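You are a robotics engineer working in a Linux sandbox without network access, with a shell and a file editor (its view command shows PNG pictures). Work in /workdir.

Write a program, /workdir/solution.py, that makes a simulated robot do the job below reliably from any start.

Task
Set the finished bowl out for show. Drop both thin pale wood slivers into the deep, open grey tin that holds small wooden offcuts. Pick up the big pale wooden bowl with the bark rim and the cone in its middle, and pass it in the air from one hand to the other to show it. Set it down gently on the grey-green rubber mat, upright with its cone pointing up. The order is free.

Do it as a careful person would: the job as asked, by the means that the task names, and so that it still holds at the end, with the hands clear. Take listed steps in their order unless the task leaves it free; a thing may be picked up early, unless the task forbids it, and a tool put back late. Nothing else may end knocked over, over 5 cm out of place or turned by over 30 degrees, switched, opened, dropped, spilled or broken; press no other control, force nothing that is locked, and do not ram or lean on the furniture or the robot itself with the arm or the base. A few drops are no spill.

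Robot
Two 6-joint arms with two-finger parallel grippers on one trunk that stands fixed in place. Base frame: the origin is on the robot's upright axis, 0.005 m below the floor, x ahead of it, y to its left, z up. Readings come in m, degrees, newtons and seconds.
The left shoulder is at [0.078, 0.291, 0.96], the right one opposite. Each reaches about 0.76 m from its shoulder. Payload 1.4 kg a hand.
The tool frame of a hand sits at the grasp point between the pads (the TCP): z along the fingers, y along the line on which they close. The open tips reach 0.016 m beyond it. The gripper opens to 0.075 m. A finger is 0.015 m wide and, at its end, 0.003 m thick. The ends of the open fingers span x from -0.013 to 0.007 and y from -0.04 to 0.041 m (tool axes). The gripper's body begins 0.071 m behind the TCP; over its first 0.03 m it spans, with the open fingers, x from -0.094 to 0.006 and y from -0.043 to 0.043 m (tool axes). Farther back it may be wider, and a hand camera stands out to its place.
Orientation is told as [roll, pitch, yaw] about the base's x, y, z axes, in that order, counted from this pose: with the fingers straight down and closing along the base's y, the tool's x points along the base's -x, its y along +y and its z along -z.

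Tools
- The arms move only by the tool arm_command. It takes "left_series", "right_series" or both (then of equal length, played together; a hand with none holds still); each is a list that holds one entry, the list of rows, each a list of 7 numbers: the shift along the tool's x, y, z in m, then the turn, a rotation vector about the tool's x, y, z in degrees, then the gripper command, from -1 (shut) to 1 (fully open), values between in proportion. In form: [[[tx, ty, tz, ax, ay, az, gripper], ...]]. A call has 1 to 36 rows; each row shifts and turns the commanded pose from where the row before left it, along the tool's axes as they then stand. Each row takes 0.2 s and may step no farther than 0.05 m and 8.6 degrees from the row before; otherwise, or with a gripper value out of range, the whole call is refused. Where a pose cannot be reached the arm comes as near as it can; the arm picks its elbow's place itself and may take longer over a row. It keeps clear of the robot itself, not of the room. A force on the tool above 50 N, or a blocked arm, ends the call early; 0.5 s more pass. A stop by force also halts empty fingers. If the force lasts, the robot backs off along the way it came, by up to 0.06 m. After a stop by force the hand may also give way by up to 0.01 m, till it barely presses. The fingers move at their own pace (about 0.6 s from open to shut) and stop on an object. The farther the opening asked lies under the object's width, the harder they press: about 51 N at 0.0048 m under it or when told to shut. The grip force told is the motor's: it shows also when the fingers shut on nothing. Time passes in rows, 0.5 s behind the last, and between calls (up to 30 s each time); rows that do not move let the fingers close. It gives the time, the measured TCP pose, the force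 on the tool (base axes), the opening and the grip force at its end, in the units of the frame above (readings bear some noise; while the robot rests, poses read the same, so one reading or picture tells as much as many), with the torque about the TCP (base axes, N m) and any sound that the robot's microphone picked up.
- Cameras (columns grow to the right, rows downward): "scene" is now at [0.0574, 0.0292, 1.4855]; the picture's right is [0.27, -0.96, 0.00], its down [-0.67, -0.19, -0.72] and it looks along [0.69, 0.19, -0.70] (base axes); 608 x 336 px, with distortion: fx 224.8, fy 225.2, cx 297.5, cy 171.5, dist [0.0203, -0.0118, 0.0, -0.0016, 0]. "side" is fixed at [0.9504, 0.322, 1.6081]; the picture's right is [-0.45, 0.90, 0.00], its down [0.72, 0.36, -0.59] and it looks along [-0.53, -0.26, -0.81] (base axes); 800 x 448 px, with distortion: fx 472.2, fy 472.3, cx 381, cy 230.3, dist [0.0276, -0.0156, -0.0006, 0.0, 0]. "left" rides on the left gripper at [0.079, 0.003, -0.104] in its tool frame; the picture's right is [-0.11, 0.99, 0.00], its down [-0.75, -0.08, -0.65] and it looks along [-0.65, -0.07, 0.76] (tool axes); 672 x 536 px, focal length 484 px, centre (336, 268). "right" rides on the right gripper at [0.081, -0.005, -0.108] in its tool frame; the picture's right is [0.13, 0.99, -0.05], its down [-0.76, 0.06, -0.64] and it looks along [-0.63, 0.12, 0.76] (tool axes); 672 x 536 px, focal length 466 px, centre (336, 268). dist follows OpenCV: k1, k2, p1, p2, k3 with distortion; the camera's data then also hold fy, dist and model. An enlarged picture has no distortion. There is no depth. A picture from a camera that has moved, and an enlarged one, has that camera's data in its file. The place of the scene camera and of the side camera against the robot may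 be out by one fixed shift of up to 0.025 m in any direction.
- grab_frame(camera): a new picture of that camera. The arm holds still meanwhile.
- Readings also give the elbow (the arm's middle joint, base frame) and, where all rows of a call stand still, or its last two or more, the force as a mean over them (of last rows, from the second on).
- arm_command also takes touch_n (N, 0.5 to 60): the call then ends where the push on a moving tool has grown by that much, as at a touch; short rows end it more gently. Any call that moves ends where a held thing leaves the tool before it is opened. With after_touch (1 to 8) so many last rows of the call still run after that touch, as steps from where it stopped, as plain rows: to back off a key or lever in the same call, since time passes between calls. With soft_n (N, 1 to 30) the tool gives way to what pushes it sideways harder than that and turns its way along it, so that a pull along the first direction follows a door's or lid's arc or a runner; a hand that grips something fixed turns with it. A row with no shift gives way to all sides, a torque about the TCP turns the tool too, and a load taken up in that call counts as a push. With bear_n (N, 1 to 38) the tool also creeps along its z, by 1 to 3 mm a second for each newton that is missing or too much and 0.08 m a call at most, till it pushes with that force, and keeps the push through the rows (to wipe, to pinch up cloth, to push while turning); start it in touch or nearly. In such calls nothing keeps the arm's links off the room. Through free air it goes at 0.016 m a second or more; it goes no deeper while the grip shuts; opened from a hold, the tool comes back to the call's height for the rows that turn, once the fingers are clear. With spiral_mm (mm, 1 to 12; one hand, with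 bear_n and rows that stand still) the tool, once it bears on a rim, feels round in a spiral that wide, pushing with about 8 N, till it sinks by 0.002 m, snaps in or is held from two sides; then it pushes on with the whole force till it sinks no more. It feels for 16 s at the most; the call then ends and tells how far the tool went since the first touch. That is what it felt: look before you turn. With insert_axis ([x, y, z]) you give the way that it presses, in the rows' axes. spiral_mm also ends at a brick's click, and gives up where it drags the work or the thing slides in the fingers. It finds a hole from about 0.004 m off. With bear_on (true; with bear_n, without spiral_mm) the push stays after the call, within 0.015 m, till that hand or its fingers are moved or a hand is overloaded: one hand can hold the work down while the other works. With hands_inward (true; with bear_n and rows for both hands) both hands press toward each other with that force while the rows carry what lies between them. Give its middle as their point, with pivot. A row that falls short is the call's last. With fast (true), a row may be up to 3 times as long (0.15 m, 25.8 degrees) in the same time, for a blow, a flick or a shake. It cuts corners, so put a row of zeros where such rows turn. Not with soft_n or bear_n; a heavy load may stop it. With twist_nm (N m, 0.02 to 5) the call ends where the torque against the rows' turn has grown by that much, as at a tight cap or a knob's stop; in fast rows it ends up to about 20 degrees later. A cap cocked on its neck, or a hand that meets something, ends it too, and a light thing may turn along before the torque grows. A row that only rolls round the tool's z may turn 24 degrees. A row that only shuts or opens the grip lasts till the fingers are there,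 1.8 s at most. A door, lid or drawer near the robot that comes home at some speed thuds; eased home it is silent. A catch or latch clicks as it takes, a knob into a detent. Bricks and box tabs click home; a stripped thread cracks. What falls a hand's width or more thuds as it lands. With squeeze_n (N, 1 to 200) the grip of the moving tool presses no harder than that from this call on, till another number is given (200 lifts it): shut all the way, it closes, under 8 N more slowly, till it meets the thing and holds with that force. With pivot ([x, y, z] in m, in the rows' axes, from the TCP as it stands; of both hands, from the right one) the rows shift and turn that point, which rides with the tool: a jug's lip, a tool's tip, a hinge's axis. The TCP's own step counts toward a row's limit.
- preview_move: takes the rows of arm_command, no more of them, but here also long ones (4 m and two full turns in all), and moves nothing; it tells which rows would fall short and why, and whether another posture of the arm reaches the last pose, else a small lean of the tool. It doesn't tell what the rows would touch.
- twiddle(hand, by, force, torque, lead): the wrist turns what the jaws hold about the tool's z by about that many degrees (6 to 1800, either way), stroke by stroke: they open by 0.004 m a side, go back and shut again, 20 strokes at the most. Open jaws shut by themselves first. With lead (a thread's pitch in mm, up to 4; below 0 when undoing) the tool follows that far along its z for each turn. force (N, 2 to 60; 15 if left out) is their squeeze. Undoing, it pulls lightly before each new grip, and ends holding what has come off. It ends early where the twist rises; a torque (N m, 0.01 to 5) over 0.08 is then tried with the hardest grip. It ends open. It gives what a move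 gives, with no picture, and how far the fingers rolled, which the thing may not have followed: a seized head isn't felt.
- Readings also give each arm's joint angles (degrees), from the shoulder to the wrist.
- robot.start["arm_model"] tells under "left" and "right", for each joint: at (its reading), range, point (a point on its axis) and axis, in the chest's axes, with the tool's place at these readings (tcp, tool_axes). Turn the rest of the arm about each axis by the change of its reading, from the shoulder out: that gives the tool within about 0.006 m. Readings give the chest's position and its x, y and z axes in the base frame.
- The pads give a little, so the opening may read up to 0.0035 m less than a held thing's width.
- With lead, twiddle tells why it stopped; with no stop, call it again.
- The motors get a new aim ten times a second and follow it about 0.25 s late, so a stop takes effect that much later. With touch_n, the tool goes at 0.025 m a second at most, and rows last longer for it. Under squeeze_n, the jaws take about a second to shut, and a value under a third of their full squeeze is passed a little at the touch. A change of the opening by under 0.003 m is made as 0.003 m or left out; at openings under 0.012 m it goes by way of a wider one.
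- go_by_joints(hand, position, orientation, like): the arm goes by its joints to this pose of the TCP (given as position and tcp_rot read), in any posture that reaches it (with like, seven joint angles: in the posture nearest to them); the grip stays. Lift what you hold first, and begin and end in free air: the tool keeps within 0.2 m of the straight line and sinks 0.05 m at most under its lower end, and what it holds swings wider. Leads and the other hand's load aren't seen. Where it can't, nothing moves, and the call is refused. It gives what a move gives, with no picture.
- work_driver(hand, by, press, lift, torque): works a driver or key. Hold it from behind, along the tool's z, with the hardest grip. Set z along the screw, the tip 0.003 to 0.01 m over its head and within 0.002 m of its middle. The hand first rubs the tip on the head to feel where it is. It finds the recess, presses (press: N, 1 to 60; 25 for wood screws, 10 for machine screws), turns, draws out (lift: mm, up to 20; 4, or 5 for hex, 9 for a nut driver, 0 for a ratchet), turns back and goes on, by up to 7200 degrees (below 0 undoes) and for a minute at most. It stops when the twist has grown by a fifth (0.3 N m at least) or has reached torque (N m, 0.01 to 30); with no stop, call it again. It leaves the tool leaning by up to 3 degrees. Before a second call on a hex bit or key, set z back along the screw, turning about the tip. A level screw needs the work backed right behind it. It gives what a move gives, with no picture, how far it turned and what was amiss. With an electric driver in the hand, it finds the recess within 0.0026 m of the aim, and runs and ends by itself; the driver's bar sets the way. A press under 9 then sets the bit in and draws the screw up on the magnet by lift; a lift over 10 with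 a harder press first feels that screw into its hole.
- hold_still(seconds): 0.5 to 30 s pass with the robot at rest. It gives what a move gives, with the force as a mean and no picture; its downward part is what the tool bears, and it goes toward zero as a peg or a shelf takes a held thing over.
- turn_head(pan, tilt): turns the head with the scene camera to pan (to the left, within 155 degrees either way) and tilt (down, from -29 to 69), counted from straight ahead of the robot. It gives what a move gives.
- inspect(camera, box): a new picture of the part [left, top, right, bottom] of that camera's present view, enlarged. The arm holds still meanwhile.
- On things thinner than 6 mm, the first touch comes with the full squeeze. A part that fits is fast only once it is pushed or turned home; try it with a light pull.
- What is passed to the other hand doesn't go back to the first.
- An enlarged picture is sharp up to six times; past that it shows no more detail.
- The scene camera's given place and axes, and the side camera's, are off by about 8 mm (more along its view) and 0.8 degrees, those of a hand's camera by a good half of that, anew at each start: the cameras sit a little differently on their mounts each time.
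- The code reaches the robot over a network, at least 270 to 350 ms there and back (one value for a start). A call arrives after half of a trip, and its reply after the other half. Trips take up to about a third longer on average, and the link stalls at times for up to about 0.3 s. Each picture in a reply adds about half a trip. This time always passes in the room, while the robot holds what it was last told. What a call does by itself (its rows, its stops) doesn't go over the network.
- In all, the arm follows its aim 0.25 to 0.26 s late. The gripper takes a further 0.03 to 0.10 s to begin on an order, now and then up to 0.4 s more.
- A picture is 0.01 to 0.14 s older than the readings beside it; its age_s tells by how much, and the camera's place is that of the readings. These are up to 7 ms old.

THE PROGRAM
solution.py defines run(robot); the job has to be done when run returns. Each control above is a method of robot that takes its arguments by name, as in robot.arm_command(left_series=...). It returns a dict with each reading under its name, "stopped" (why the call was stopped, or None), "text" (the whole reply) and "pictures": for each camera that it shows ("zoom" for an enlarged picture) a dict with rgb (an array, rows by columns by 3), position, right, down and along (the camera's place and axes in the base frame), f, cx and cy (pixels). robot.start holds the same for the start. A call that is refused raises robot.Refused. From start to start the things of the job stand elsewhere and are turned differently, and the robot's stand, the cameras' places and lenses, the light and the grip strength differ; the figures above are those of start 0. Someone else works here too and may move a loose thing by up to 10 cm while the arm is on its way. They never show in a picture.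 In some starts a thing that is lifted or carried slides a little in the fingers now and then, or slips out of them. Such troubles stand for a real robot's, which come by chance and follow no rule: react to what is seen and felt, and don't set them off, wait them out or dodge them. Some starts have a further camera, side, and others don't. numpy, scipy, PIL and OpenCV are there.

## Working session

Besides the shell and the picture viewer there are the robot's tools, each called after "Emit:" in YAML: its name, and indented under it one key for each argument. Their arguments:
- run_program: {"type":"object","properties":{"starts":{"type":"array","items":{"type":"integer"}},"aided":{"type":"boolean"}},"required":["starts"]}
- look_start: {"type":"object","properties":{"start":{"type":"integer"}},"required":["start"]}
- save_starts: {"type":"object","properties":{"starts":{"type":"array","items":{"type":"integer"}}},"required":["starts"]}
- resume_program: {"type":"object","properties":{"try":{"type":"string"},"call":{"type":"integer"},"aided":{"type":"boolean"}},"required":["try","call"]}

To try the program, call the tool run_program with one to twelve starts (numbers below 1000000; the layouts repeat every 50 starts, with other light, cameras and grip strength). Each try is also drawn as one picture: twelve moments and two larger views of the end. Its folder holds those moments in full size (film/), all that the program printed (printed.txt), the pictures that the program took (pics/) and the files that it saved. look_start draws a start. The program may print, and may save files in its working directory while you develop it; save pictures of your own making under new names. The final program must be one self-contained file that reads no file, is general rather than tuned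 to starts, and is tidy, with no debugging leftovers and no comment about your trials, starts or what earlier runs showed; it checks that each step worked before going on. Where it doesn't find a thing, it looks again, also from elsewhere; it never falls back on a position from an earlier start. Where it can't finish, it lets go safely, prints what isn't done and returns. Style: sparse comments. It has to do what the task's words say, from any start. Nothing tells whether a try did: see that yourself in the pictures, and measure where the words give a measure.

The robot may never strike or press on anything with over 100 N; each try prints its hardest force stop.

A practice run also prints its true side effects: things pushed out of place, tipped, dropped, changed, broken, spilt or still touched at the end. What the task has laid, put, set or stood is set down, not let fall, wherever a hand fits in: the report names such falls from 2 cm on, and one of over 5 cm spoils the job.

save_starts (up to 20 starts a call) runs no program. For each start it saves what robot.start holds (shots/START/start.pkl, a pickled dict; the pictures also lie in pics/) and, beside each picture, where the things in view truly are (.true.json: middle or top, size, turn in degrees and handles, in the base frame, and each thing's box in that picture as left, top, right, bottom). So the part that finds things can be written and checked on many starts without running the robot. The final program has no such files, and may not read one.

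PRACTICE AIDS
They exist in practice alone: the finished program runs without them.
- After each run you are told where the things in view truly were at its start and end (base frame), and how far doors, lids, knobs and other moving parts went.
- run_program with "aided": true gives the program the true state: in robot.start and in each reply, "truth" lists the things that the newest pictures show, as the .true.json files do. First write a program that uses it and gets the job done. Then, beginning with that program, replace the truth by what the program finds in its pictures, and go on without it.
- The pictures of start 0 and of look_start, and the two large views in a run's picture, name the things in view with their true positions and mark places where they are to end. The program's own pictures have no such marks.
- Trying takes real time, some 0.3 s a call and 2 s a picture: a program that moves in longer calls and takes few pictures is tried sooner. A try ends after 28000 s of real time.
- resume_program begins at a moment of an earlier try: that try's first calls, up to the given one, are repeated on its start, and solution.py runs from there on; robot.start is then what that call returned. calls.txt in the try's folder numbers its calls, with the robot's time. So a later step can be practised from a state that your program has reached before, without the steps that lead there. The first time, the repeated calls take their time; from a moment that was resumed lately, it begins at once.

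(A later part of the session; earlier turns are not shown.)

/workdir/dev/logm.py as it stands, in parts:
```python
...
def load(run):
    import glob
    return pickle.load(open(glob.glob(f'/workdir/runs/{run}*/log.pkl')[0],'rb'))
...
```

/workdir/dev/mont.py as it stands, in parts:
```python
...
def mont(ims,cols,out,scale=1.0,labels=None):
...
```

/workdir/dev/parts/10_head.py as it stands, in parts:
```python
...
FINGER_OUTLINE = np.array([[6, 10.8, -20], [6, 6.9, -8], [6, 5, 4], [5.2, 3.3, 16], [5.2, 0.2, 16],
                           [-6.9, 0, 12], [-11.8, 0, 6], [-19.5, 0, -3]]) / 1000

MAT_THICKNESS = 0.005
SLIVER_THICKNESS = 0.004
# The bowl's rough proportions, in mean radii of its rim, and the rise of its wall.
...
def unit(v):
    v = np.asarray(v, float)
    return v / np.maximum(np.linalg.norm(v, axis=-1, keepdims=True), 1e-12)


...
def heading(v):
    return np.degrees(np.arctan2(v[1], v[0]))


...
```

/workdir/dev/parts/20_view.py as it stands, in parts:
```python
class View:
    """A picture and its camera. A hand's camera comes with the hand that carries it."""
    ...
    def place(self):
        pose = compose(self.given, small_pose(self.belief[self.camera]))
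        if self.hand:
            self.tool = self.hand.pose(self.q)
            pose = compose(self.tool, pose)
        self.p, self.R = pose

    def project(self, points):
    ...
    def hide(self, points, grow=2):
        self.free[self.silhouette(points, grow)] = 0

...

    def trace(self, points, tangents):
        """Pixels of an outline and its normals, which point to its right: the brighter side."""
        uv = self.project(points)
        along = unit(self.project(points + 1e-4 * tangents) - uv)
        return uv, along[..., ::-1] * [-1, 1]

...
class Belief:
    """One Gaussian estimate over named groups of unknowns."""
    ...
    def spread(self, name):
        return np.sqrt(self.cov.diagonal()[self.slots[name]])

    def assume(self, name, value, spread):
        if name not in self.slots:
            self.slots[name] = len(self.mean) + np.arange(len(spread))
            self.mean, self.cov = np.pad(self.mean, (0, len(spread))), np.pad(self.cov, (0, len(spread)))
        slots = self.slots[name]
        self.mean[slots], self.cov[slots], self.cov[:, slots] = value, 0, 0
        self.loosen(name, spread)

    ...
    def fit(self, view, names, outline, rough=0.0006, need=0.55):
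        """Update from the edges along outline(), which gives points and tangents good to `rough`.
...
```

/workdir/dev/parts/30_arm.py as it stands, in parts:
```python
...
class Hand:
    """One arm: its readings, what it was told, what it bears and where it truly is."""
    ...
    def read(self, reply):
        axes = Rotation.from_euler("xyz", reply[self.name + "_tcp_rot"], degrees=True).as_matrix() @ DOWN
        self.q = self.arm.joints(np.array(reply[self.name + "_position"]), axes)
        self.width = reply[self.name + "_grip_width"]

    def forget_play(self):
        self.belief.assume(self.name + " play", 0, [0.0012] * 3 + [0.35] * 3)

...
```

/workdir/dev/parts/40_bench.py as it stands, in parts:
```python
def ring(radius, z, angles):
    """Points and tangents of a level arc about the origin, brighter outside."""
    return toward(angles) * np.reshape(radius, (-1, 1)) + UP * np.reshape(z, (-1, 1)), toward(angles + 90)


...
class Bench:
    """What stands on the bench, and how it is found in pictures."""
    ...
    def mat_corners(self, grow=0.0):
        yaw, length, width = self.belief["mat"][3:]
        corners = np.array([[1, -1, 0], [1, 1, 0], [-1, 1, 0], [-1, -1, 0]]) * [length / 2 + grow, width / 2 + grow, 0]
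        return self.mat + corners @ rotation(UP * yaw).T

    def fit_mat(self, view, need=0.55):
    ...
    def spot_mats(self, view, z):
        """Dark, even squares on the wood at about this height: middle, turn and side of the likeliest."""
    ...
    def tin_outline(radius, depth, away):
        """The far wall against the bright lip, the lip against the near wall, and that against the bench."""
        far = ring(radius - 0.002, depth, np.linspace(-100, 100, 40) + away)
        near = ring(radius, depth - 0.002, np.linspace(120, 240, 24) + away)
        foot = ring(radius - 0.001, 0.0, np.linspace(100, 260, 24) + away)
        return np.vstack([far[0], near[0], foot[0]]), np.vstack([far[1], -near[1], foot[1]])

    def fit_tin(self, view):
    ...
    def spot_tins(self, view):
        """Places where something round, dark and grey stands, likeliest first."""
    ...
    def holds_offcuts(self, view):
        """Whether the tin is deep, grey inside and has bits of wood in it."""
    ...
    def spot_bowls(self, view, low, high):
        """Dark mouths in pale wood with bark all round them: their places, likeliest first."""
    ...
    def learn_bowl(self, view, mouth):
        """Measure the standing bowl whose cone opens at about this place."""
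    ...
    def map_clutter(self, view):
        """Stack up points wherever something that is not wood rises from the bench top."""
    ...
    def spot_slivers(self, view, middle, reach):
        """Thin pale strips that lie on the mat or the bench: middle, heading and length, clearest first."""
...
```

```bash
cd /workdir; cat solution.py; cat dev/logm.py dev/mont.py dev/truth.py
```

```text
import pickle
import numpy as np
import cv2
from scipy.spatial.transform import Rotation as Rot

DOWN = np.diag([-1.0, 1.0, -1.0])
UP = np.array([0.0, 0.0, 1.0])

def unit(v):
    v = np.asarray(v, float)
    return v / np.linalg.norm(v, axis=-1, keepdims=True)

def turn(axis, degrees):
    return Rot.from_rotvec(unit(axis) * np.radians(degrees)).as_matrix()

def rotvec(R):
    return Rot.from_matrix(R).as_rotvec(degrees=True)

def from_rotvec(v):
    return Rot.from_rotvec(v, degrees=True).as_matrix()

def tool_frame(yaw, lean=0.0):
    return turn(UP, yaw) @ turn([0, 1, 0], -lean) @ DOWN

class Bot:
    def __init__(s, robot):
        s.r = robot; s.last = robot.start; s.log = []
        s.cmd = {h: s.pose(h) for h in ('left', 'right')}
        s.grip = {h: 1.0 for h in ('left', 'right')}
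        s.keep('start', robot.start)
    def keep(s, tag, r):
        s.log.append((tag, r)); return r
    def pose(s, h, r=None):
        r = r or s.last
        return np.array(r[h + '_position']), Rot.from_euler('xyz', r[h + '_tcp_rot'], degrees=True).as_matrix() @ DOWN
    def rows(s, h, p, R, step=0.03, ang=7.0, n=None):
        p0, R0 = s.cmd[h]
        v = rotvec(R0.T @ R)
        n = n or max(1, int(np.ceil(max(np.linalg.norm(p - p0) / step, np.linalg.norm(v) / ang))))
        out = []
        for i in range(n):
            Ri = R0 @ from_rotvec(v * i / n)
            out.append([*(Ri.T @ (p - p0) / n), *(v / n), s.grip[h]])
        return out
    def move(s, h, p=None, R=None, step=0.03, ang=7.0, grip=None, still=0, tag='', **kw):
        p = s.cmd[h][0] if p is None else np.array(p, float)
        R = s.cmd[h][1] if R is None else R
        if grip is not None: s.grip[h] = grip
        rows = s.rows(h, p, R, step, ang) + [[0] * 6 + [s.grip[h]]] * still
        for i in range(0, len(rows), 36):
            s.last = s.r.arm_command(**{h + '_series': [[[float(x) for x in r] for r in rows[i:i + 36]]]}, **kw)
        s.cmd[h] = (p, R)
        pm, Rm = s.pose(h); r = s.last
        print(tag, h, 't', r['time'], 'p', pm, 'err', np.round((pm - p) * 1000, 1), np.round(rotvec(Rm @ R.T), 1), 'F', r[h + '_ft_force'], 'T', r[h + '_torque'], 'w', r[h + '_grip_width'], r[h + '_finger_force'], 'q', r[h + '_joint angles'], r['stopped'], list(r['pictures']))
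        if r['stopped']: s.cmd[h] = (pm, Rm)
        return r
    def pic(s, c, tag=''):
        r = s.r.grab_frame(camera=c); r = dict(r); r['state'] = {k: v for k, v in s.last.items() if k not in ('pictures', 'text', 'truth')}
        return s.keep(tag or c, r)
    def zoom(s, c, box, tag=''):
        r = s.r.inspect(camera=c, box=[int(b) for b in box]); r = dict(r); r['state'] = {k: v for k, v in s.last.items() if k not in ('pictures', 'text', 'truth')}
        return s.keep(tag or c + 'zoom', r)
    def zoom_at(s, c, pic, P, half, tag=''):
        d = np.array(P) - pic['position']; z = d @ pic['along']
        u = pic['cx'] + pic['f'] * (d @ pic['right']) / z; v = pic['cy'] + pic['f'] * (d @ pic['down']) / z
        k = half * pic['f'] / z; H, W = pic['rgb'].shape[:2]
        return s.zoom(c, [max(0, u - k), max(0, v - k), min(W, u + k), min(H, v + k)], tag)
    def save(s):
        pickle.dump(s.log, open('log.pkl', 'wb'))
def things(r):
    t = r['truth']
    return t

class Arm:
    """Kinematics of one arm, with six joint angles in degrees."""

    def __init__(self, model, chest):
        used = [0, 1, 3, 4, 5, 6]
        at, point, axis = (np.array(model[k], float)[used] for k in ("at", "point", "axis"))
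        self.low, self.high = np.array(model["range"], float)[used].T
        self.side = -np.sign(axis[0, 2])
        self.foot = np.array(chest) + [point[0, 0], point[0, 1], point[1, 2]]
        self.offset = np.linalg.norm((point[1] - point[0])[:2])
        self.upper = np.linalg.norm(point[2] - point[1])
        self.fore = np.linalg.norm(point[3] - point[2])
        fore = point[3] - point[2]
        self.crook = np.degrees(np.arctan2(fore @ np.cross(axis[1], UP), fore[2])) - at[1] - at[2]
        wrist = point[4] + axis[4] * ((point[3] - point[4]) @ axis[4])
        self.link = np.linalg.norm(wrist - point[3])
        self.tool = np.array(model["tool_axes"]) @ (np.array(model["tcp"]) - wrist)

    def chain(self, q):
        """Shoulder, elbow, both wrist points and TCP, and the tool's axes."""
        plane = turn(UP, -self.side * q[0])
        angles = np.radians([q[1], q[1] + q[2] + self.crook, q[1] + q[2] + q[3]])
        steps = np.outer(np.sin(angles), plane[:, 0]) + np.outer(np.cos(angles), UP)
        steps *= np.array([[self.upper], [self.fore], [self.link]])
        wrist = [q[1] + q[2] + q[3] - 180, self.side * (q[4] - 90), self.side * q[5]]
        R = plane @ Rot.from_euler("YXZ", wrist, degrees=True).as_matrix() @ DOWN
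        return np.cumsum([self.foot + self.offset * plane[:, 0], *steps, R @ self.tool], axis=0), R

    def pose(self, q):
        points, R = self.chain(q)
        return points[-1], R

    def joints(self, p, R):
        """Joint angles for a tool pose, whatever their ranges; None if it is too far."""
        w = p - R @ self.tool - self.foot
        heading = np.degrees(np.arctan2(w[1], w[0]))
        M = turn(UP, -heading) @ R @ DOWN
        pitch = np.arctan2(M[0, 2], M[2, 2]) + np.pi
        swing, roll = np.degrees([-np.arcsin(np.clip(M[1, 2], -1, 1)), np.arctan2(M[1, 0], M[1, 1])])
        r = np.hypot(w[0], w[1]) - self.offset - self.link * np.sin(pitch)
        z = w[2] - self.link * np.cos(pitch)
        c = (r * r + z * z - self.upper ** 2 - self.fore ** 2) / (2 * self.upper * self.fore)
        if abs(c) >= 1:
            return None
        bend = np.arccos(c)
        shoulder = np.degrees(np.arctan2(r, z) - np.arctan2(self.fore * np.sin(bend), self.upper + self.fore * c))
        elbow = np.degrees(bend) - self.crook
        return np.array([-self.side * heading, shoulder, elbow, np.degrees(pitch) - shoulder - elbow,
                         90 + self.side * swing, self.side * roll])

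    def margin(self, p, R):
        """Degrees left to the nearest joint end or to the stretched elbow."""
        q = self.joints(p, R)
        if q is None:
            return -90.0
        return min((q - self.low).min(), (self.high - q).min(), q[2] + self.crook - 15)

class Bot2(Bot):
    def __init__(s, robot):
        super().__init__(robot)
        s.arm = {h: Arm(robot.start['arm_model'][h], robot.start['chest position']) for h in ('left', 'right')}
        s.joint = False
    def rows(s, h, p, R, step=0.03, ang=7.0, n=None):
        m = s.arm[h].margin(p, R)
        if m < 0: raise RuntimeError(f'unreachable {p} {s.arm[h].joints(p, R)}')
        if not s.joint: return super().rows(h, p, R, step, ang, n)
        a = s.arm[h]; q0 = a.joints(*s.cmd[h]); q1 = a.joints(p, R)
        for n in range(1, 200):
            P = [a.pose(q0 + (q1 - q0) * i / n) for i in range(n + 1)]
            out = np.array([[*(A[1].T @ (B[0] - A[0])), *rotvec(A[1].T @ B[1]), s.grip[h]] for A, B in zip(P, P[1:])])
            if np.linalg.norm(out[:, :3], axis=1).max() < step and np.linalg.norm(out[:, 3:6], axis=1).max() < ang: return out.tolist()
    def go(s, *a, **k):
        s.joint = True
        try: return s.move(*a, **k)
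        except RuntimeError as e: print(e)
        finally: s.joint = False

STIFF = np.array([80, 80, 80, 10, 10, 10.0])
def torques(arm, q, com):
    def height(q):
        p, R = arm.pose(q); return (p + R @ com)[2]
    return np.array([(height(q + d) - height(q - d)) / np.radians(1.0) for d in np.eye(6) * 0.5])

class Bot3(Bot2):
    def __init__(s, robot):
        super().__init__(robot)
        s.aim = dict(s.cmd); s.w = {h: 0.0 for h in s.cmd}; s.com = {h: np.zeros(3) for h in s.cmd}
    def q(s, h): return np.array(s.last[h + '_joint angles'])[[0, 1, 3, 4, 5, 6]]
    def do(s, goals, n, still=1, joint=False, tag=''):
        ser = {}
        for h, g in goals.items():
            a = s.arm[h]; p0, R0 = s.aim[h]; p = np.array(g.get('p', p0), float); R = g.get('R', R0); w0 = s.w[h]; w = g.get('w', w0)
            g0 = s.grip[h]; g1 = g.get('grip', g0)
            v = rotvec(R0.T @ R); rows = []
            for i in range(1, n + 1):
                t = (1 - np.cos(np.pi * i / n)) / 2
                q = a.joints(p0, R0) * (1 - t) + t * a.joints(p, R) if joint else a.joints(p0 + (p - p0) * t, R0 @ from_rotvec(v * t))
                q = q + np.degrees(torques(a, q, s.com[h]) * (w0 + (w - w0) * t) / STIFF)
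                A = s.cmd[h]; B = a.pose(q); s.cmd[h] = B
                rows.append([*(A[1].T @ (B[0] - A[0])), *rotvec(A[1].T @ B[1]), g1])
            s.aim[h] = (p, R); s.w[h] = w; s.grip[h] = g1
            ser[h + '_series'] = [np.array(rows + [[0] * 6 + [g1]] * still).tolist()]
        r = s.last = s.r.arm_command(**ser)
        for h in goals:
            pm, Rm = s.pose(h); p, R = s.aim[h]; a = s.arm[h]
            dev = np.radians(a.joints(*s.cmd[h]) - s.q(h)) * STIFF
            print(tag, h[0], 'err', np.round((pm - p) * 1000, 1), np.round(rotvec(Rm @ R.T), 1), 'F', r[h + '_ft_force'], 'w', r[h + '_grip_width'], r[h + '_finger_force'], 'tq', np.round(dev, 2), 'unit', np.round(torques(a, s.q(h), s.com[h]), 3)[1:], r['stopped'] or '', [(k, r[k]) for k in r if 'reach' in k or 'sound' in k] or '')
np.set_printoptions(suppress=True, linewidth=200)
def rimframe(az,flip,skew=0,slope=30):
    d=turn(UP,az)[:,0]; s=np.radians(slope); z=-d*np.cos(s)-UP*np.sin(s); y=flip*(-d*np.sin(s)+UP*np.cos(s))
    return turn(y*flip,skew)@np.c_[np.cross(y,z),y,z]
import io, contextlib
def run(robot):
    with contextlib.redirect_stdout(open('out.txt', 'w')):
        run2(robot)
def run2(robot):
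    b = Bot3(robot); H = ('left', 'right')
    try:
        b.do({h: dict(p=[*b.aim[h][0][:2], max(b.aim[h][0][2], 0.96 if b.aim[h][0][0] > .45 else 1.0)]) for h in H}, 7, still=0)
        g = {}
        for h in H:
            p, R = b.arm[h].pose([b.q(h)[0] * .5, -20, 100, 78, 90, 0]); g[h] = dict(p=p, R=R)
        b.do(g, 12, joint=True, still=0)
        for h in H:
            p, R = b.arm[h].pose([-65, -20, 100, 78, 90, 0]); g[h] = dict(p=p, R=R)
        b.do(g, 18, joint=True); park = g
        robot.turn_head(pan=0, tilt=55)
        r = b.pic('scene'); sc = r['pictures']['scene']; T = r['truth']
        get = lambda n: np.array([t.get('top', t.get('centre')) for t in T if t['name'] == n][0])
        mat = get('rubber mat')
        b.zoom_at('scene', sc, mat, .14, 'mat'); b.zoom_at('scene', sc, get('volcano bowl'), .19, 'bowl'); b.zoom_at('scene', sc, get('scrap tin'), .1, 'tin')
        b.zoom('scene', [110, 55, 490, 265], 'wide')
        for h in H:
            a = b.arm[h]; d = mat - a.foot; head = np.degrees(np.arctan2(d[1], d[0])); u = turn(UP, head)[:, 0]
            p = a.foot + u * .27 + UP * .07
            ang = np.degrees(np.arctan2(np.hypot(*d[:2]) - .17, 1.1 - mat[2]))
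            b.go(h, p, tool_frame(head, max(ang - 35, 10)), step=.045, ang=8, still=1); b.pic(h, 'look')
            if h == 'right':
                for p, yaw in [(mat - u * .1 + UP * .12, head), (mat - [.05, 0, 0] + UP * .05, head * .4)]:
                    for lean in range(10, 50, 5):
                        if a.margin(p, tool_frame(yaw, lean)) > 4:
                            b.go(h, p, tool_frame(yaw, lean), still=1, grip=1 if yaw == head else -.2); b.pic(h, 'near'); break
                b.go(h, b.cmd[h][0] + UP * .1 - u * .06, grip=-.75)
                t = get('scrap tin'); d = t - a.foot; yaw = np.degrees(np.arctan2(d[1], d[0]))
                for back, up in [(.07, .12), (.01, .07)]:
                  p = t + UP * up - back * turn(UP, yaw)[:, 0]
                  for lean in range(15, 50, 5):
                    if a.margin(p, tool_frame(yaw, lean)) > 4:
                        b.go(h, p, tool_frame(yaw, lean), still=1); b.pic(h, 'attin'); break
                b.go(h, b.cmd[h][0] + UP * .08 - [.08, 0, 0])
            for az in (140, 165):
                az = az * a.side; R = rimframe(az, -a.side); p = mat + UP * .2 + .14 * turn(UP, az)[:, 0]
                if a.margin(p, R) > 3:
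                    b.go(h, p, R, step=.045, ang=8, still=1, grip=.3); b.pic(h, 'rimlike')
            b.go(h, *a.pose([10, -20, 100, 78, 90, 0]), step=.045, ang=8, grip=-1); b.pic(h, 'shut')
    finally:
        b.save()
import sys,pickle,cv2
from mont import mont
def load(run):
    import glob
    return pickle.load(open(glob.glob(f'/workdir/runs/{run}*/log.pkl')[0],'rb'))
if __name__=='__main__':
    L=load(sys.argv[1]); idx=eval(sys.argv[2]); ims=[];lab=[]
    for i in idx:
        t,r=L[i]
        for c,p in r['pictures'].items(): ims.append(p['rgb'][...,::-1]); lab.append(f'{i} {t}')
    mont(ims,int(sys.argv[3]),'/tmp/m.png',float(sys.argv[4]),lab); print(len(L))
import sys,cv2,numpy as np
def mont(ims,cols,out,scale=1.0,labels=None):
    ims=[cv2.imread(i) if isinstance(i,str) else i for i in ims]
    h=max(i.shape[0] for i in ims); w=max(i.shape[1] for i in ims)
    rows=(len(ims)+cols-1)//cols
    M=np.zeros((rows*h,cols*w,3),np.uint8)
    for k,i in enumerate(ims):
        if i.ndim==2: i=cv2.cvtColor(i,cv2.COLOR_GRAY2BGR)
        i=i.copy()
        if labels: cv2.putText(i,str(labels[k]),(5,20),0,0.6,(0,255,255),2)
        M[k//cols*h:k//cols*h+i.shape[0],k%cols*w:k%cols*w+i.shape[1]]=i
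    if scale!=1: M=cv2.resize(M,None,fx=scale,fy=scale,interpolation=cv2.INTER_AREA)
    cv2.imwrite(out,M)
if __name__=='__main__':
    f=sys.argv[4:]
    mont(f,int(sys.argv[2]),sys.argv[1],float(sys.argv[3]),['/'.join(x.split('/')[-3:]).replace('pics/','') for x in f])
import json,pickle,glob
import numpy as np
def truth(s):
    out={}
    for c in ['scene','side','left','right']:
        try: t=json.load(open(f'/workdir/shots/{s}/pics/000_{c}.true.json'))
        except FileNotFoundError: continue
        for th in t['things']:
            if 'centre' in th: out[(th['name'],tuple(th['centre']))]=th
    return list(out.values())
if __name__=='__main__':
  names=set()
  for s in range(40):
    T=truth(s); d=pickle.load(open(f'/workdir/shots/{s}/start.pkl','rb'))
    print(s,list(d['pictures']),d['head pan, tilt'],d['left_position'],d['right_position'],d['chest position'])
    for th in sorted(T,key=lambda t:t['name']):
        names.add(th['name'])
        if 'stub' in th['name']: continue
        print('    ',th['name'],th['centre'],th['size'],th['yaw'],th['tilt'],th['foot_top_z'])
  print(names)
```

```bash
cd /workdir/dev; python - <<'E'
from logm import load
L=load('008_start4')
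for i,(t,r) in enumerate(L): print(i,t,list(r['pictures']))
print(L[1][1]['truth'])
E
python logm.py 008_start4 "[1,2,3,4,5,6,7,8,9,10,11,12]" 4 0.7
```

```text
0 start ['scene', 'right', 'left', 'side']
1 scene ['scene']
2 mat ['zoom']
3 bowl ['zoom']
4 tin ['zoom']
5 wide ['zoom']
6 look ['left']
7 rimlike ['left']
8 rimlike ['left']
9 shut ['left']
10 look ['right']
11 near ['right']
12 near ['right']
13 attin ['right']
14 attin ['right']
15 rimlike ['right']
16 rimlike ['right']
17 shut ['right']
[{'name': 'wood sliver', 'centre': [0.544, -0.038, 0.791], 'size': [0.059, 0.01, 0.004], 'yaw': -1.0, 'tilt': 0, 'foot_top_z': [0.789, 0.793]}, {'name': 'scrap tin', 'centre': [0.481, -0.304, 0.813], 'size': [0.092, 0.089, 0.057], 'yaw': -60.0, 'tilt': 0, 'foot_top_z': [0.784, 0.842]}, {'name': 'wood sliver', 'centre': [0.54, -0.125, 0.791], 'size': [0.037, 0.01, 0.004], 'yaw': -1.0, 'tilt': 0, 'foot_top_z': [0.789, 0.793]}, {'name': 'volcano bowl', 'centre': [0.551, 0.225, 0.843], 'size': [0.326, 0.246, 0.118], 'yaw': 87.0, 'tilt': 0, 'foot_top_z': [0.784, 0.902]}, {'name': 'rubber mat', 'top': [0.571, -0.078, 0.789], 'size': [0.194, 0.194], 'yaw': -3.0}, {'name': 'lid', 'centre': [0.527, 0.552, 1.011], 'size': [0.036, 0.036, 0.021], 'yaw': 22.0, 'tilt': 0, 'foot_top_z': [1.0, 1.021]}, {'name': 'deionised water bottle', 'centre': [0.527, 0.552, 0.901], 'size': [0.078, 0.078, 0.234], 'yaw': 22.0, 'tilt': 0, 'foot_top_z': [0.784, 1.018]}, {'name': 'parted off stub', 'centre': [0.46, -0.304, 0.802], 'size': [0.022, 0.022, 0.028], 'yaw': -60.0, 'tilt': 0, 'foot_top_z': [0.788, 0.816]}]
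18
```

View /tmp/m.png

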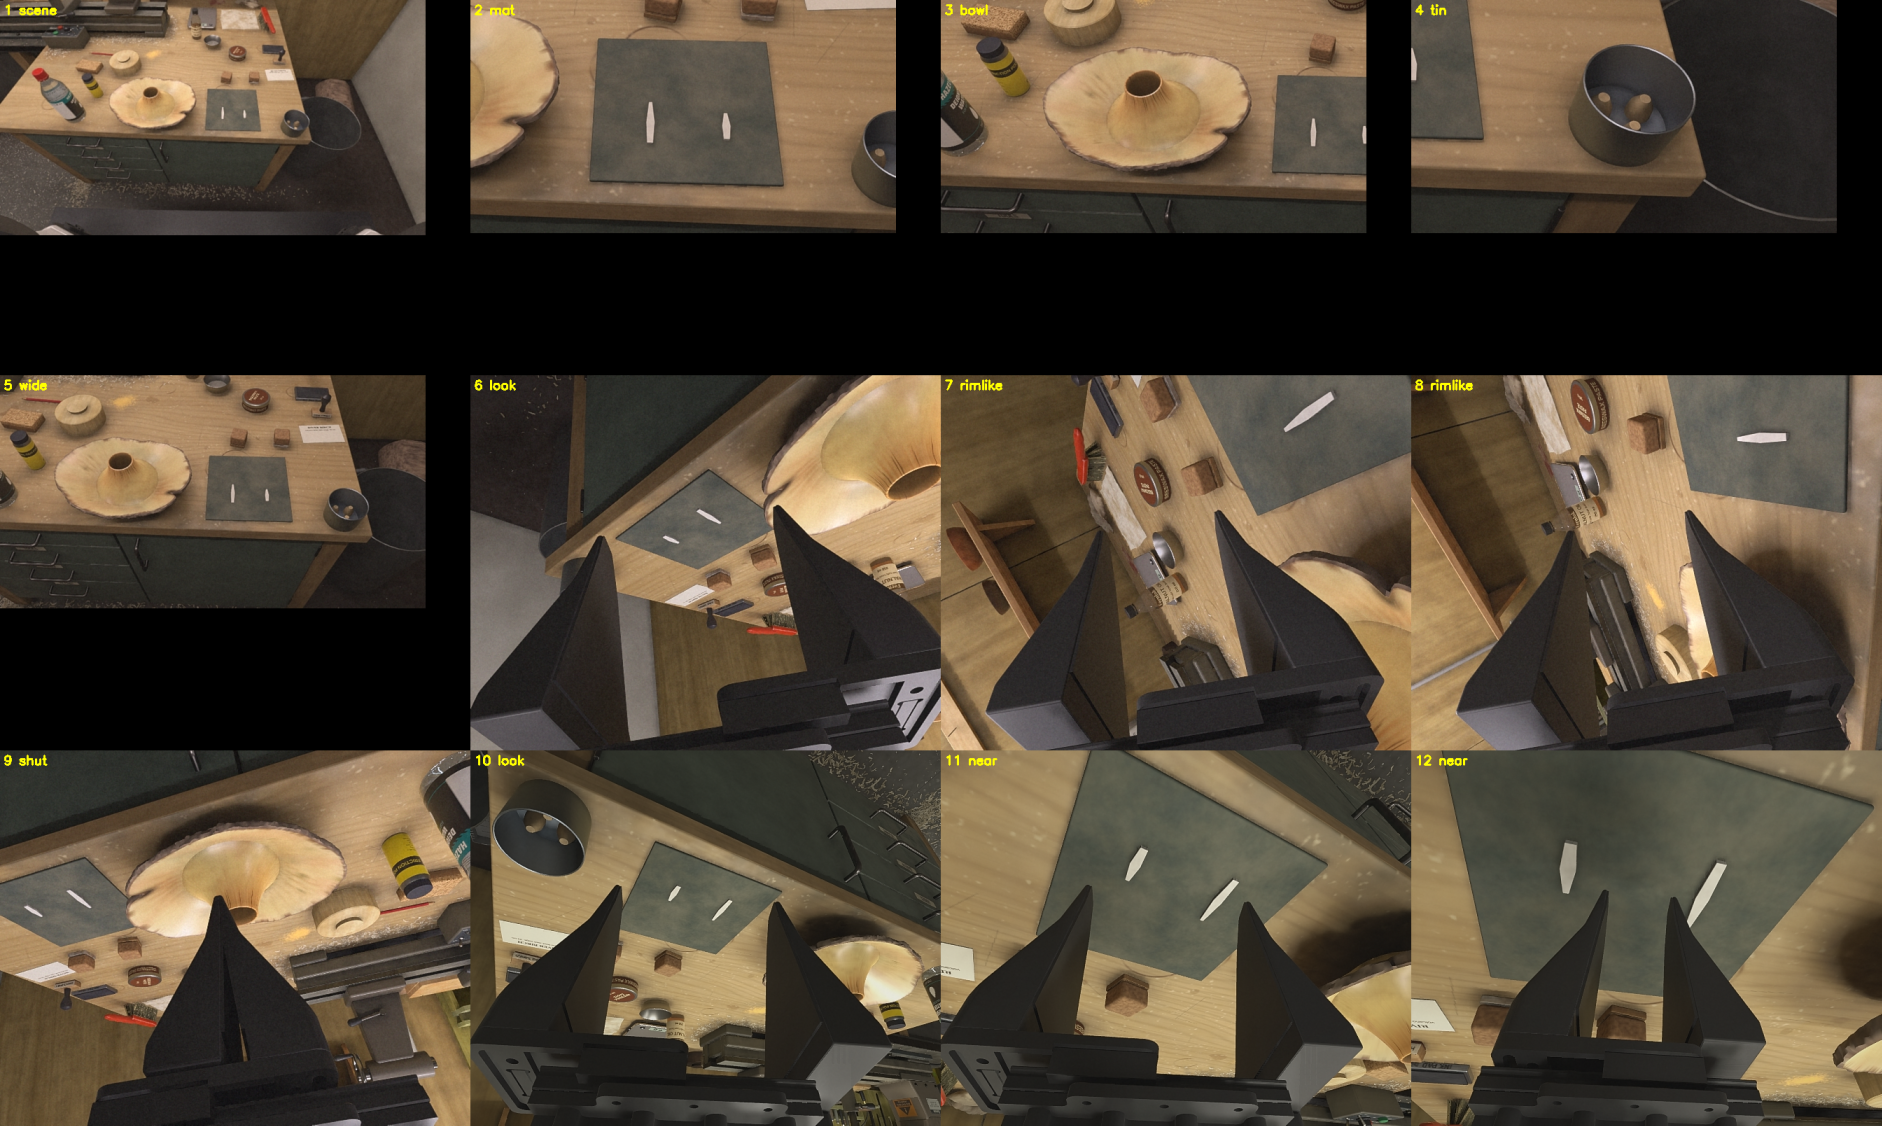

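```bash
cd /workdir/dev; cat > build.py <<'E'
import glob,sys
def source():
    return "\n\n\n".join(open(f).read().strip("\n") for f in sorted(glob.glob('/workdir/dev/parts/*.py')))+"\n"
if __name__=='__main__':
    s=source()
    open('/workdir/dev/sol.py','w').write(s)
    if len(sys.argv)>1:
        if sys.argv[1]!='final':
            for f in sys.argv[1:]: s+="\n\n"+open('/workdir/dev/'+f).read()
        open('/workdir/solution.py','w').write(s)
    print(len(source().splitlines()),'lines')
E
python - <<'E'
p='/workdir/dev/parts/20_view.py'
s=open(p).read()
s=s.replace('''    def trace(self, points, tangents):
''','''    def finger_outline(self):
        points, tangents = [], []
        for side in (1, -1):
            corners = (FINGER_OUTLINE + [0, self.opening / 2, 0]) * [1, side, 1]
            for a, b in zip(corners, corners[1:]):
                points += list(np.linspace(a, b, 7)[1:-1])
                tangents += [side * unit(b - a)] * 5
        return self.tool[0] + points @ self.tool[1].T, tangents @ self.tool[1].T

    def hide_gripper(self):
        p, R = self.tool
        for side in (1, -1):
            for (z0, x0, y0), (z1, x1, y1) in zip(FINGER_SECTIONS, FINGER_SECTIONS[1:]):
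                corners = [(x, side * (self.opening / 2 + y), z) for z, far, thick in ((z0, x0, y0), (z1, x1, y1))
                           for x in (0.006, far) for y in (0, thick)]
                self.hide(p + corners @ R.T, 4)
        self.hide(p + list(itertools.product((0.01, -0.094), (-0.11, 0.11), (-0.066, -0.13))) @ R.T, 4)

    def trace(self, points, tangents):
''')
open(p,'w').write(s)
p='/workdir/dev/parts/10_head.py'
s=open(p).read()
s=s.replace('''[-19.5, 0, -3]]) / 1000
''','''[-19.5, 0, -3]]) / 1000
# A finger's cross sections: their z, the x of their far edge and their thickness.
FINGER_SECTIONS = np.array([[16, -6, 3.5], [-12, -27, 8], [-30, -41, 16], [-68, -70, 32]]) / 1000
''')
open(p,'w').write(s)
E
python build.py
cat > off1.py <<'E'
import sys,time,numpy as np,cv2
np.set_printoptions(suppress=True,precision=4,linewidth=200)
from sol import *
from logm import load
from mont import mont
ims=[];labs=[]
def draw(view,pts,lab):
    im=np.ascontiguousarray(view.rgb[...,::-1]).astype(np.uint8); view.place()
    im[view.free<.5]=im[view.free<.5]//2+np.array([60,0,0],np.uint8)
    for P in pts:
        for u in view.project(P): 
            if np.abs(u).max()<5000: cv2.circle(im,(int(u[0]*16),int(u[1]*16)),12,(0,0,255),-1,cv2.LINE_AA,4)
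    ims.append(im);labs.append(lab)
def matpts(b):
    c=b.mat_corners(); return np.vstack([np.linspace(a,bb,20) for a,bb in zip(c,np.roll(c,-1,0))])
for s in eval(sys.argv[1]):
    L=load(f'008_start{s}'); st=L[0][1]; T=L[1][1]['truth']
    get=lambda n:[t for t in T if t['name']==n]
    B=Belief(); B.assume('scene',0,[.012,.012,.015,.7,.7,.7]); H={h:Hand(h,st,B) for h in('left','right')}; b=Bench(B)
    def V(i):
        t,r=L[i]; c,p=list(r['pictures'].items())[0]
        if c in H:
            H[c].read(r['state']); H[c].forget_play(); v=View(p,B,c,H[c]); t0=time.time()
            sh=B.fit(v,[],v.finger_outline,rough=.0002,need=.5); print('  fingers',c,round(sh,2),B[c]*[1e3,1e3,1e3,1,1,1],round(time.time()-t0,2))
            v.hide_gripper(); return v
        return View(p,B,'scene')
    tag={t:i for i,(t,r) in enumerate(L)}
    wide=V(tag['wide']); t0=time.time(); c=b.spot_mats(wide,.8); print(s,'mats',c,time.time()-t0,'true',get('rubber mat'))
    m,yaw,side=c[0]
    B.assume('mat',[*m,yaw,side,side],[.006,.006,.0001,3,.006,.006])
    k=B.slots['mat']; d=np.array([*(m-wide.p),0,side,side])/(wide.p[2]-m[2])*.05; B.cov[np.ix_(k,k)]+=np.outer(d,d)
    t0=time.time(); print(' fit',b.fit_mat(wide),B['mat'],time.time()-t0)
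    v=V(tag['mat']); print(' fit',b.fit_mat(v),B['mat']); 
    for i,(t,r) in enumerate(L):
        if t in('look','near'):
            v=V(i); t0=time.time(); print(' ',t,round(b.fit_mat(v),2),B['mat'],B.spread('mat')[:3],round(time.time()-t0,2)); draw(v,[matpts(b),v.finger_outline()[0]],f'{s} {t}')
    for h in H: print(' ',h,B[h+' tool'],B[h+' joints'])
    print('  scene',B['scene'])
mont(ims,4,'/tmp/m.png',.7,labs)
E
python off1.py "[1,2,3]"
```

```text
752 lines
1 mats [(array([0.4105, 0.0474, 0.8   ]), 5, 0.195), (array([ 0.3945, -0.5178,  0.8   ]), -5, 0.155), (array([ 0.633 , -0.5262,  0.8   ]), 20, 0.155)] 0.35457515716552734 true [{'name': 'rubber mat', 'top': [0.447, 0.055, 0.746], 'size': [0.187, 0.187], 'yaw': 3.0}]
 fit 1.0 [0.4107 0.0478 0.8006 4.6027 0.1924 0.1942] 0.023890018463134766
 fit 1.0 [0.3879 0.045  0.843  4.5678 0.1795 0.1815]
  fingers left 0.93 [-1.9142  2.6101 -4.6916 -0.1866 -0.1158 -0.5063] 0.06
  look 1.0 [0.4526 0.055  0.7322 4.4593 0.2097 0.2116] [0.0082 0.0045 0.0131] 0.15
  fingers right 0.96 [ 1.4045 -2.3198  5.6912 -0.1405  0.1     0.4921] 0.06
  look 1.0 [0.4464 0.0567 0.7415 4.0234 0.2059 0.2077] [0.0063 0.0039 0.0094] 0.04
  fingers right 1.0 [ 1.2923 -2.2976  5.7106 -0.1642  0.1261  0.4304] 0.06
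  near 1.0 [0.4429 0.0562 0.7482 4.0676 0.203  0.2047] [0.0041 0.0037 0.0045] 0.04
  fingers right 0.79 [ 0.9131 -2.4178  5.8718 -0.1654  0.2599  0.3709] 0.06
  near 1.0 [0.4437 0.0567 0.7471 4.3075 0.2035 0.205 ] [0.0036 0.0034 0.0039] 0.05
  left [ 0.0011 -0.0039 -0.002   0.2904 -2.748   1.9197] [ 0.3236 -0.3232 -0.2129 -0.4078 -1.144   0.0528]
  right [-0.0043 -0.0019  0.0005  1.2187  0.275  -6.5429] [-0.1398  0.3241  0.0565  1.0408  0.1796 -0.8288]
  scene [-0.0024  0.0053  0.0155  0.4289 -0.0595  0.3304]
2 mats [(array([ 0.5487, -0.2421,  0.8   ]), -10, 0.275)] 0.3468959331512451 true [{'name': 'rubber mat', 'top': [0.5, -0.208, 0.877], 'size': [0.216, 0.216], 'yaw': -12.0}]
 fit 1.0 [ 0.5482 -0.2415  0.8029 -9.8484  0.2703  0.2715] 0.02295207977294922
 fit 0.9895833333333334 [ 0.5143 -0.2249  0.8485 -9.8569  0.251   0.2526]
  fingers left 1.0 [-4.742   0.6504 -7.0187 -0.2528 -0.33   -0.1056] 0.06
  look 1.0 [  0.5049  -0.2188   0.8668 -10.2704   0.2415   0.2434] [0.0088 0.0069 0.0097] 0.14
  fingers right 1.0 [ 2.2    -1.9521 -4.2174  0.1137  0.0624 -0.2298] 0.06
  look 1.0 [  0.501   -0.2129   0.8729 -10.2956   0.2381   0.2397] [0.0059 0.0044 0.0058] 0.04
  fingers right 1.0 [ 2.2887 -1.9088 -4.1721  0.1094  0.0689 -0.212 ] 0.06
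  near 1.0 [  0.4987  -0.2115   0.876  -10.2869   0.2365   0.2377] [0.0049 0.0041 0.0046] 0.04
  fingers right 1.0 [ 1.9884 -1.9666 -4.1723  0.0769  0.1656 -0.2536] 0.06
  near 1.0 [  0.4982  -0.2106   0.8771 -10.1881   0.2358   0.2371] [0.0042 0.0038 0.0037] 0.04
  left [ 0.0004 -0.0024 -0.0012 -1.159  -1.4724 -0.8153] [ 0.1249 -0.1656 -0.1226 -0.3078 -0.2231  0.276 ]
  right [ 0.0005 -0.0004 -0.0005  0.4107 -0.1112 -0.6617] [-0.2038 -0.093  -0.0071  0.3514  0.1855 -0.0854]
  scene [-0.0034  0.0017  0.0065  0.3548  0.0476  0.3149]
3 mats [(array([0.5034, 0.0756, 0.8   ]), 5, 0.245), (array([0.8316, 0.5018, 0.8   ]), -20, 0.305), (array([0.7322, 0.5382, 0.8   ]), -15, 0.295)] 0.34220457077026367 true [{'name': 'rubber mat', 'top': [0.476, 0.073, 0.827], 'size': [0.207, 0.207], 'yaw': 2.0}]
 fit 1.0 [0.5034 0.075  0.8016 3.9027 0.2418 0.2427] 0.0262911319732666
 fit 1.0 [0.5043 0.0748 0.8005 3.9837 0.2419 0.2432]
  fingers left 1.0 [ 0.8335  3.4059  4.4319 -0.1028  0.0229  0.1397] 0.06
  look 1.0 [0.4898 0.0698 0.8184 4.1661 0.2346 0.2354] [0.0084 0.0044 0.0108] 0.14
  fingers right 0.96 [-1.7078 -0.1843  4.2128 -0.0561 -0.0232 -0.0417] 0.06
  look 1.0 [0.4803 0.0733 0.83   3.8792 0.2279 0.2284] [0.0061 0.0039 0.0072] 0.04
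  fingers right 1.0 [-1.7907 -0.2091  4.2159 -0.0682  0.0243 -0.0538] 0.06
  near 1.0 [0.4771 0.0742 0.8337 4.4324 0.2256 0.2262] [0.004  0.0036 0.0038] 0.04
  fingers right 1.0 [-1.4561 -0.3201  4.1892 -0.127  -0.0928 -0.0188] 0.06
  near 1.0 [0.4748 0.0738 0.8333 4.4714 0.2252 0.2259] [0.0033 0.0035 0.0035] 0.04
  left [ 0.0003 -0.0002 -0.0028  0.684   0.0492 -1.1089] [ 0.0001 -0.1926 -0.1323  0.3376 -0.2885  0.1464]
  right [-0.0038 -0.0029 -0.0013 -0.5223  0.9891  0.8683] [-0.8545  0.2703  0.1839  1.7567 -0.473  -0.0426]
  scene [-0.0038  0.0096  0.005   0.2371  0.0015 -0.7376]
```

View /tmp/m.png

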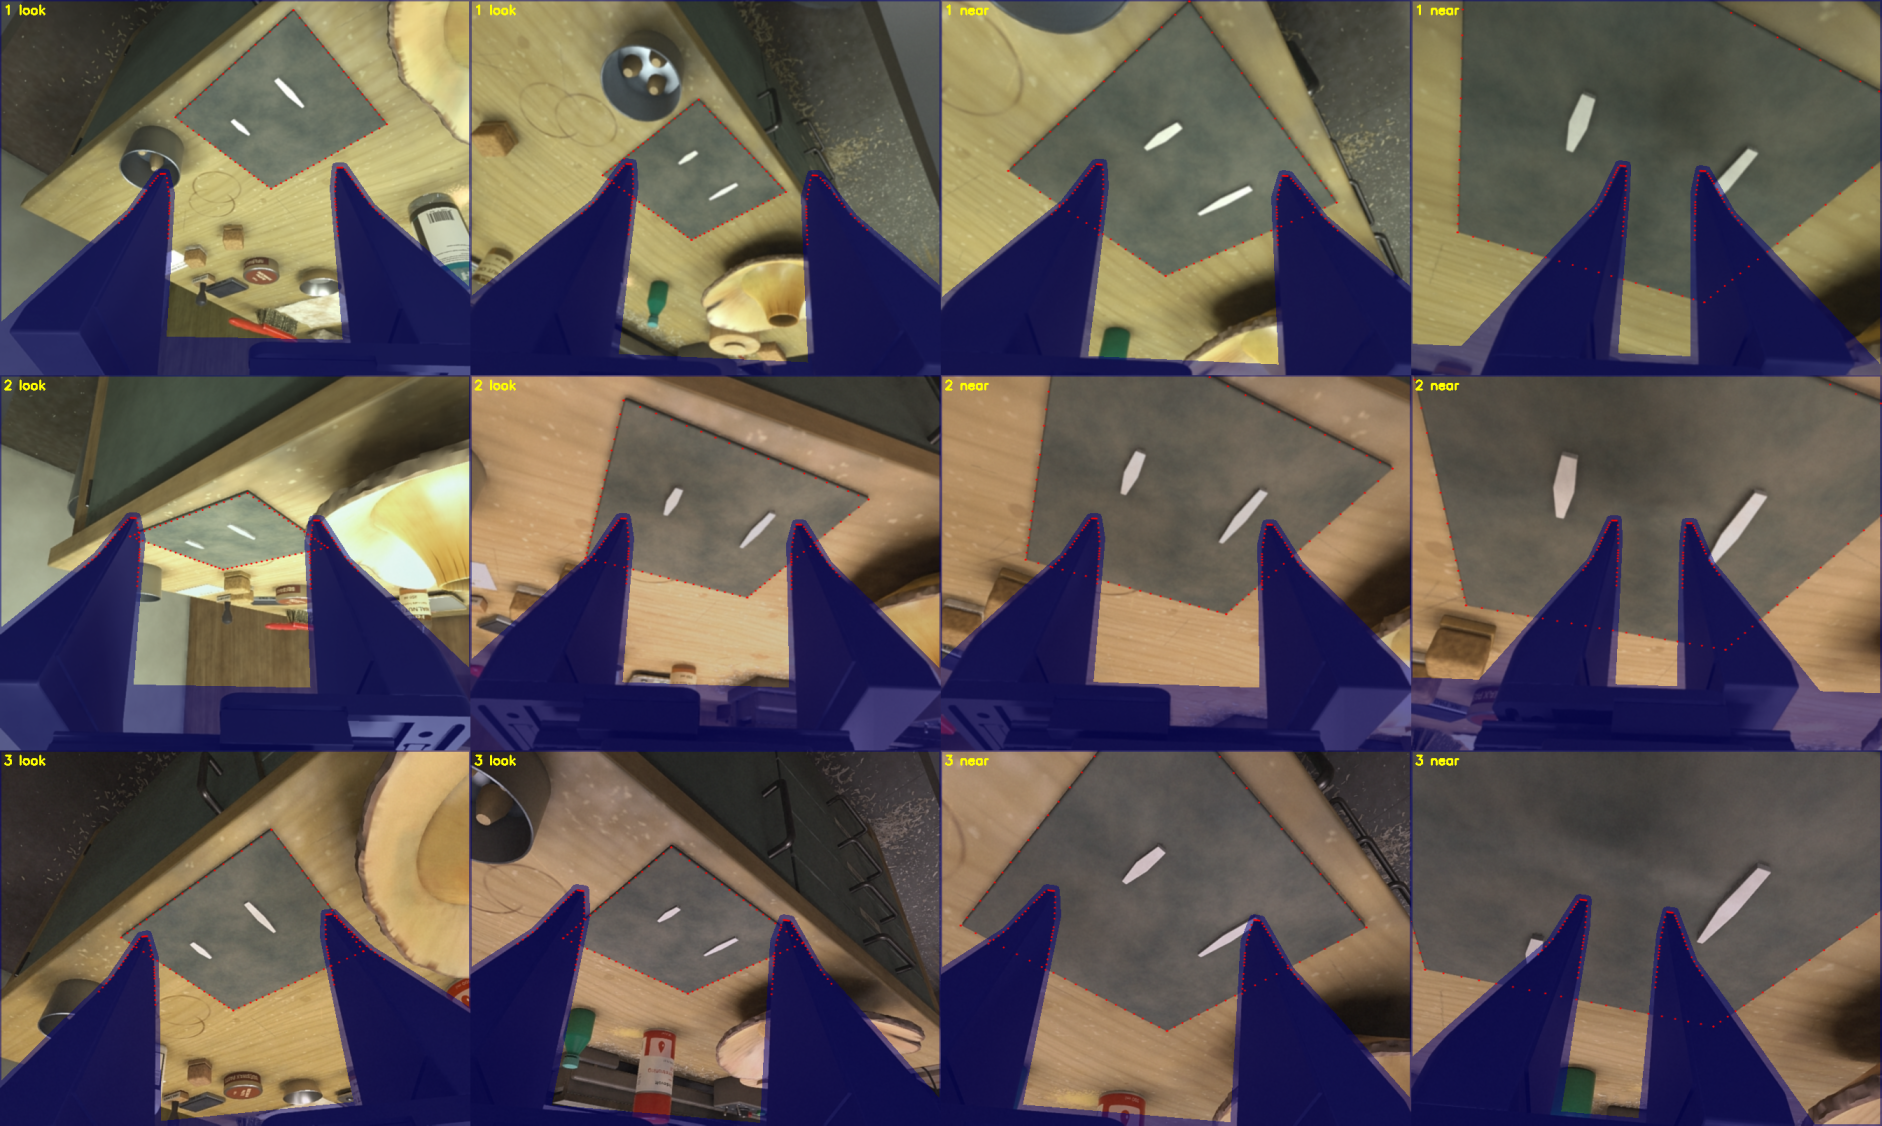

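```bash
cd /workdir/dev; cat > off2.py <<'E'
import sys,time,numpy as np,cv2
np.set_printoptions(suppress=True,precision=4,linewidth=200)
from sol import *
from logm import load
from mont import mont
ims=[];labs=[]
COL=[(0,0,255),(0,255,0),(255,0,0),(255,0,255),(255,255,0)]
def draw(view,pts,lab):
    im=np.ascontiguousarray(view.rgb[...,::-1]).astype(np.uint8); view.place()
    for P,c in zip(pts,COL):
        if len(P)==0: continue
        for u in view.project(P): 
            if np.abs(u).max()<5000: cv2.circle(im,(int(u[0]*16),int(u[1]*16)),10,c,-1,cv2.LINE_AA,4)
    ims.append(im[:340]);labs.append(lab)
for s in eval(sys.argv[1]):
    L=load(f'008_start{s}'); st=L[0][1]; T=L[1][1]['truth']
    get=lambda n:[(t['centre'],t['size'],t['yaw'],t['foot_top_z']) for t in T if t['name']==n]
    B=Belief(); B.assume('scene',0,[.012,.012,.015,.7,.7,.7]); H={h:Hand(h,st,B) for h in('left','right')}; b=Bench(B)
    def V(i):
        t,r=L[i]; c,p=list(r['pictures'].items())[0]
        if c in H:
            H[c].read(r['state']); H[c].forget_play(); v=View(p,B,c,H[c]); t0=time.time()
            sh=B.fit(v,[],v.finger_outline,rough=.0002,need=.5)
            v.hide_gripper(); return v
        return View(p,B,'scene')
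    tag={t:i for i,(t,r) in enumerate(L)}
    wide=V(tag['wide']); c=b.spot_mats(wide,.8)
    m,yaw,side=c[0]
    B.assume('mat',[*m,yaw,side,side],[.006,.006,.0001,3,.006,.006])
    k=B.slots['mat']; d=np.array([*(m-wide.p),0,side,side])/(wide.p[2]-m[2])*.05; B.cov[np.ix_(k,k)]+=np.outer(d,d)
    v=V(tag['mat']); b.fit_mat(v)
    for i,(t,r) in enumerate(L):
        if t in('look','near'): b.fit_mat(V(i))
    print(s,'height',b.height,B['mat'])
    full=V(tag['scene']); t0=time.time(); c=b.spot_tins(full); print(' tins',c,round(time.time()-t0,2),get('scrap tin'))
    B.assume('tin',[*c[0][:2],.047,.058],[.012,.012,.004,.006]); v=V(tag['tin']); t0=time.time()
    print(' tin',b.fit_tin(v),B['tin'],b.holds_offcuts(v),round(time.time()-t0,2)); x,y,r,dp=B['tin']
    draw(v,[b.tin_outline(r,dp,heading(b.tin-v.p))[0]+[x,y,b.height]],f'{s}')
    wide.place(); t0=time.time(); c=b.spot_bowls(wide,[.25,-.5],[.85,.75]); print(' bowls',c[:2],round(time.time()-t0,2),get('volcano bowl'))
    v=V(tag['bowl']); t0=time.time(); print(' learn',b.learn_bowl(v,c[0]),round(time.time()-t0,2)); print('  ',B['bowl'],B['form'],b.radii.mean(),b.flaws)
    p,R=b.bowl; draw(v,[p+b.rim()@R.T,p+ring(B['form'][1],B['form'][0],b.ANGLES[::6])[0]],f'{s}')
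    t0=time.time(); full.place(); b.map_clutter(full); print(' clutter',len(b.clutter),round(time.time()-t0,2)); draw(full,[b.clutter],f'{s}')
    for n,reach in(('wide',.25),('mat',.16)):
        v=V(tag[n]); t0=time.time(); c=b.spot_slivers(v,b.mat,reach); print(' slivers',n,[(x[0],round(x[1]),round(x[2],3)) for x in c],round(time.time()-t0,2))
    print('   true',get('wood sliver'))
    for i,(t,r) in enumerate(L):
        if t in('near',):
            v=V(i); b.fit_mat(v); c=b.spot_slivers(v,b.mat,.16);print(' slivers',t,[(x[0],round(x[1]),round(x[2],3)) for x in c])
        if t=='attin':
            v=V(i); print(' attin',b.fit_tin(v),B['tin']); x,y,r,dp=B['tin']; last=v
    draw(last,[b.tin_outline(r,dp,heading(b.tin-last.p))[0]+[x,y,b.height]],f'{s}')
mont(ims,4,'/tmp/m.png',.75,labs)
E
python off2.py "[1,2,3,4,5,6]"
```

```text
1 height 0.7417196870438111 [0.4434 0.0566 0.7467 4.2422 0.2035 0.2053]
 tins [array([ 0.768 , -0.358 ,  0.7417]), array([ 0.369 , -0.12  ,  0.7417]), array([ 0.845 , -0.141 ,  0.7417]), array([0.845 , 0.167 , 0.7417]), array([0.691 , 0.272 , 0.7417])] 0.07 [([0.376, -0.121, 0.768], [0.087, 0.085, 0.054], 72.0, [0.741, 0.795])]
 tin 0.0 [ 0.768 -0.358  0.047  0.058] False 0.0
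 bowls [array([0.442 , 0.324 , 0.8607]), array([ 0.682 , -0.336 ,  0.8607])] 0.04 [([0.448, 0.326, 0.798], [0.314, 0.237, 0.113], -177.0, [0.741, 0.854])]
 learn True 0.11
   [ 0.4474  0.3286  0.      0.0037  0.0009 -0.004 ] [ 0.1117  0.0248 -0.0001 -0.0001  0.0741  1.005 ] 0.13114587351655654 [336. 338. 340. 342. 344.]
 clutter 2185 0.02
 slivers wide [(array([0.4122, 0.0926, 0.7508]), -176, np.float64(0.052)), (array([0.416 , 0.0086, 0.7508]), -176, np.float64(0.032))] 0.04
 slivers mat [(array([0.4164, 0.009 , 0.7508]), -177, np.float64(0.034)), (array([0.4122, 0.0927, 0.7508]), -176, np.float64(0.053))] 0.02
   true [([0.418, 0.091, 0.748], [0.055, 0.009, 0.004], 5.0, [0.746, 0.749]), ([0.422, 0.007, 0.748], [0.035, 0.009, 0.004], 5.0, [0.746, 0.749])]
 slivers near [(array([0.413 , 0.0926, 0.7509]), -176, np.float64(0.053)), (array([0.4167, 0.0083, 0.7509]), -176, np.float64(0.033))]
 slivers near [(array([0.417 , 0.0086, 0.7508]), -177, np.float64(0.033)), (array([0.4019, 0.0921, 0.7508]), -175, np.float64(0.029))]
 attin 0.0 [ 0.768 -0.358  0.047  0.058]
 attin 0.0 [ 0.768 -0.358  0.047  0.058]Traceback (most recent call last):
  File "/workdir/dev/off2.py", line 51, in <module>
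    draw(last,[b.tin_outline(r,dp,heading(b.tin-last.p))[0]+[x,y,b.height]],f'{s}')
               ~~~~~~~~~~~~~^^^^^^^^^^^^^^^^^^^^^^^^^^^^
  File "/workdir/dev/sol.py", line 557, in tin_outline
    far = ring(radius - 0.002, depth, np.linspace(-100, 100, 40) + away)
               ~~~~~~~^~~~~~~
TypeError: unsupported operand type(s) for -: 'dict' and 'float'
```

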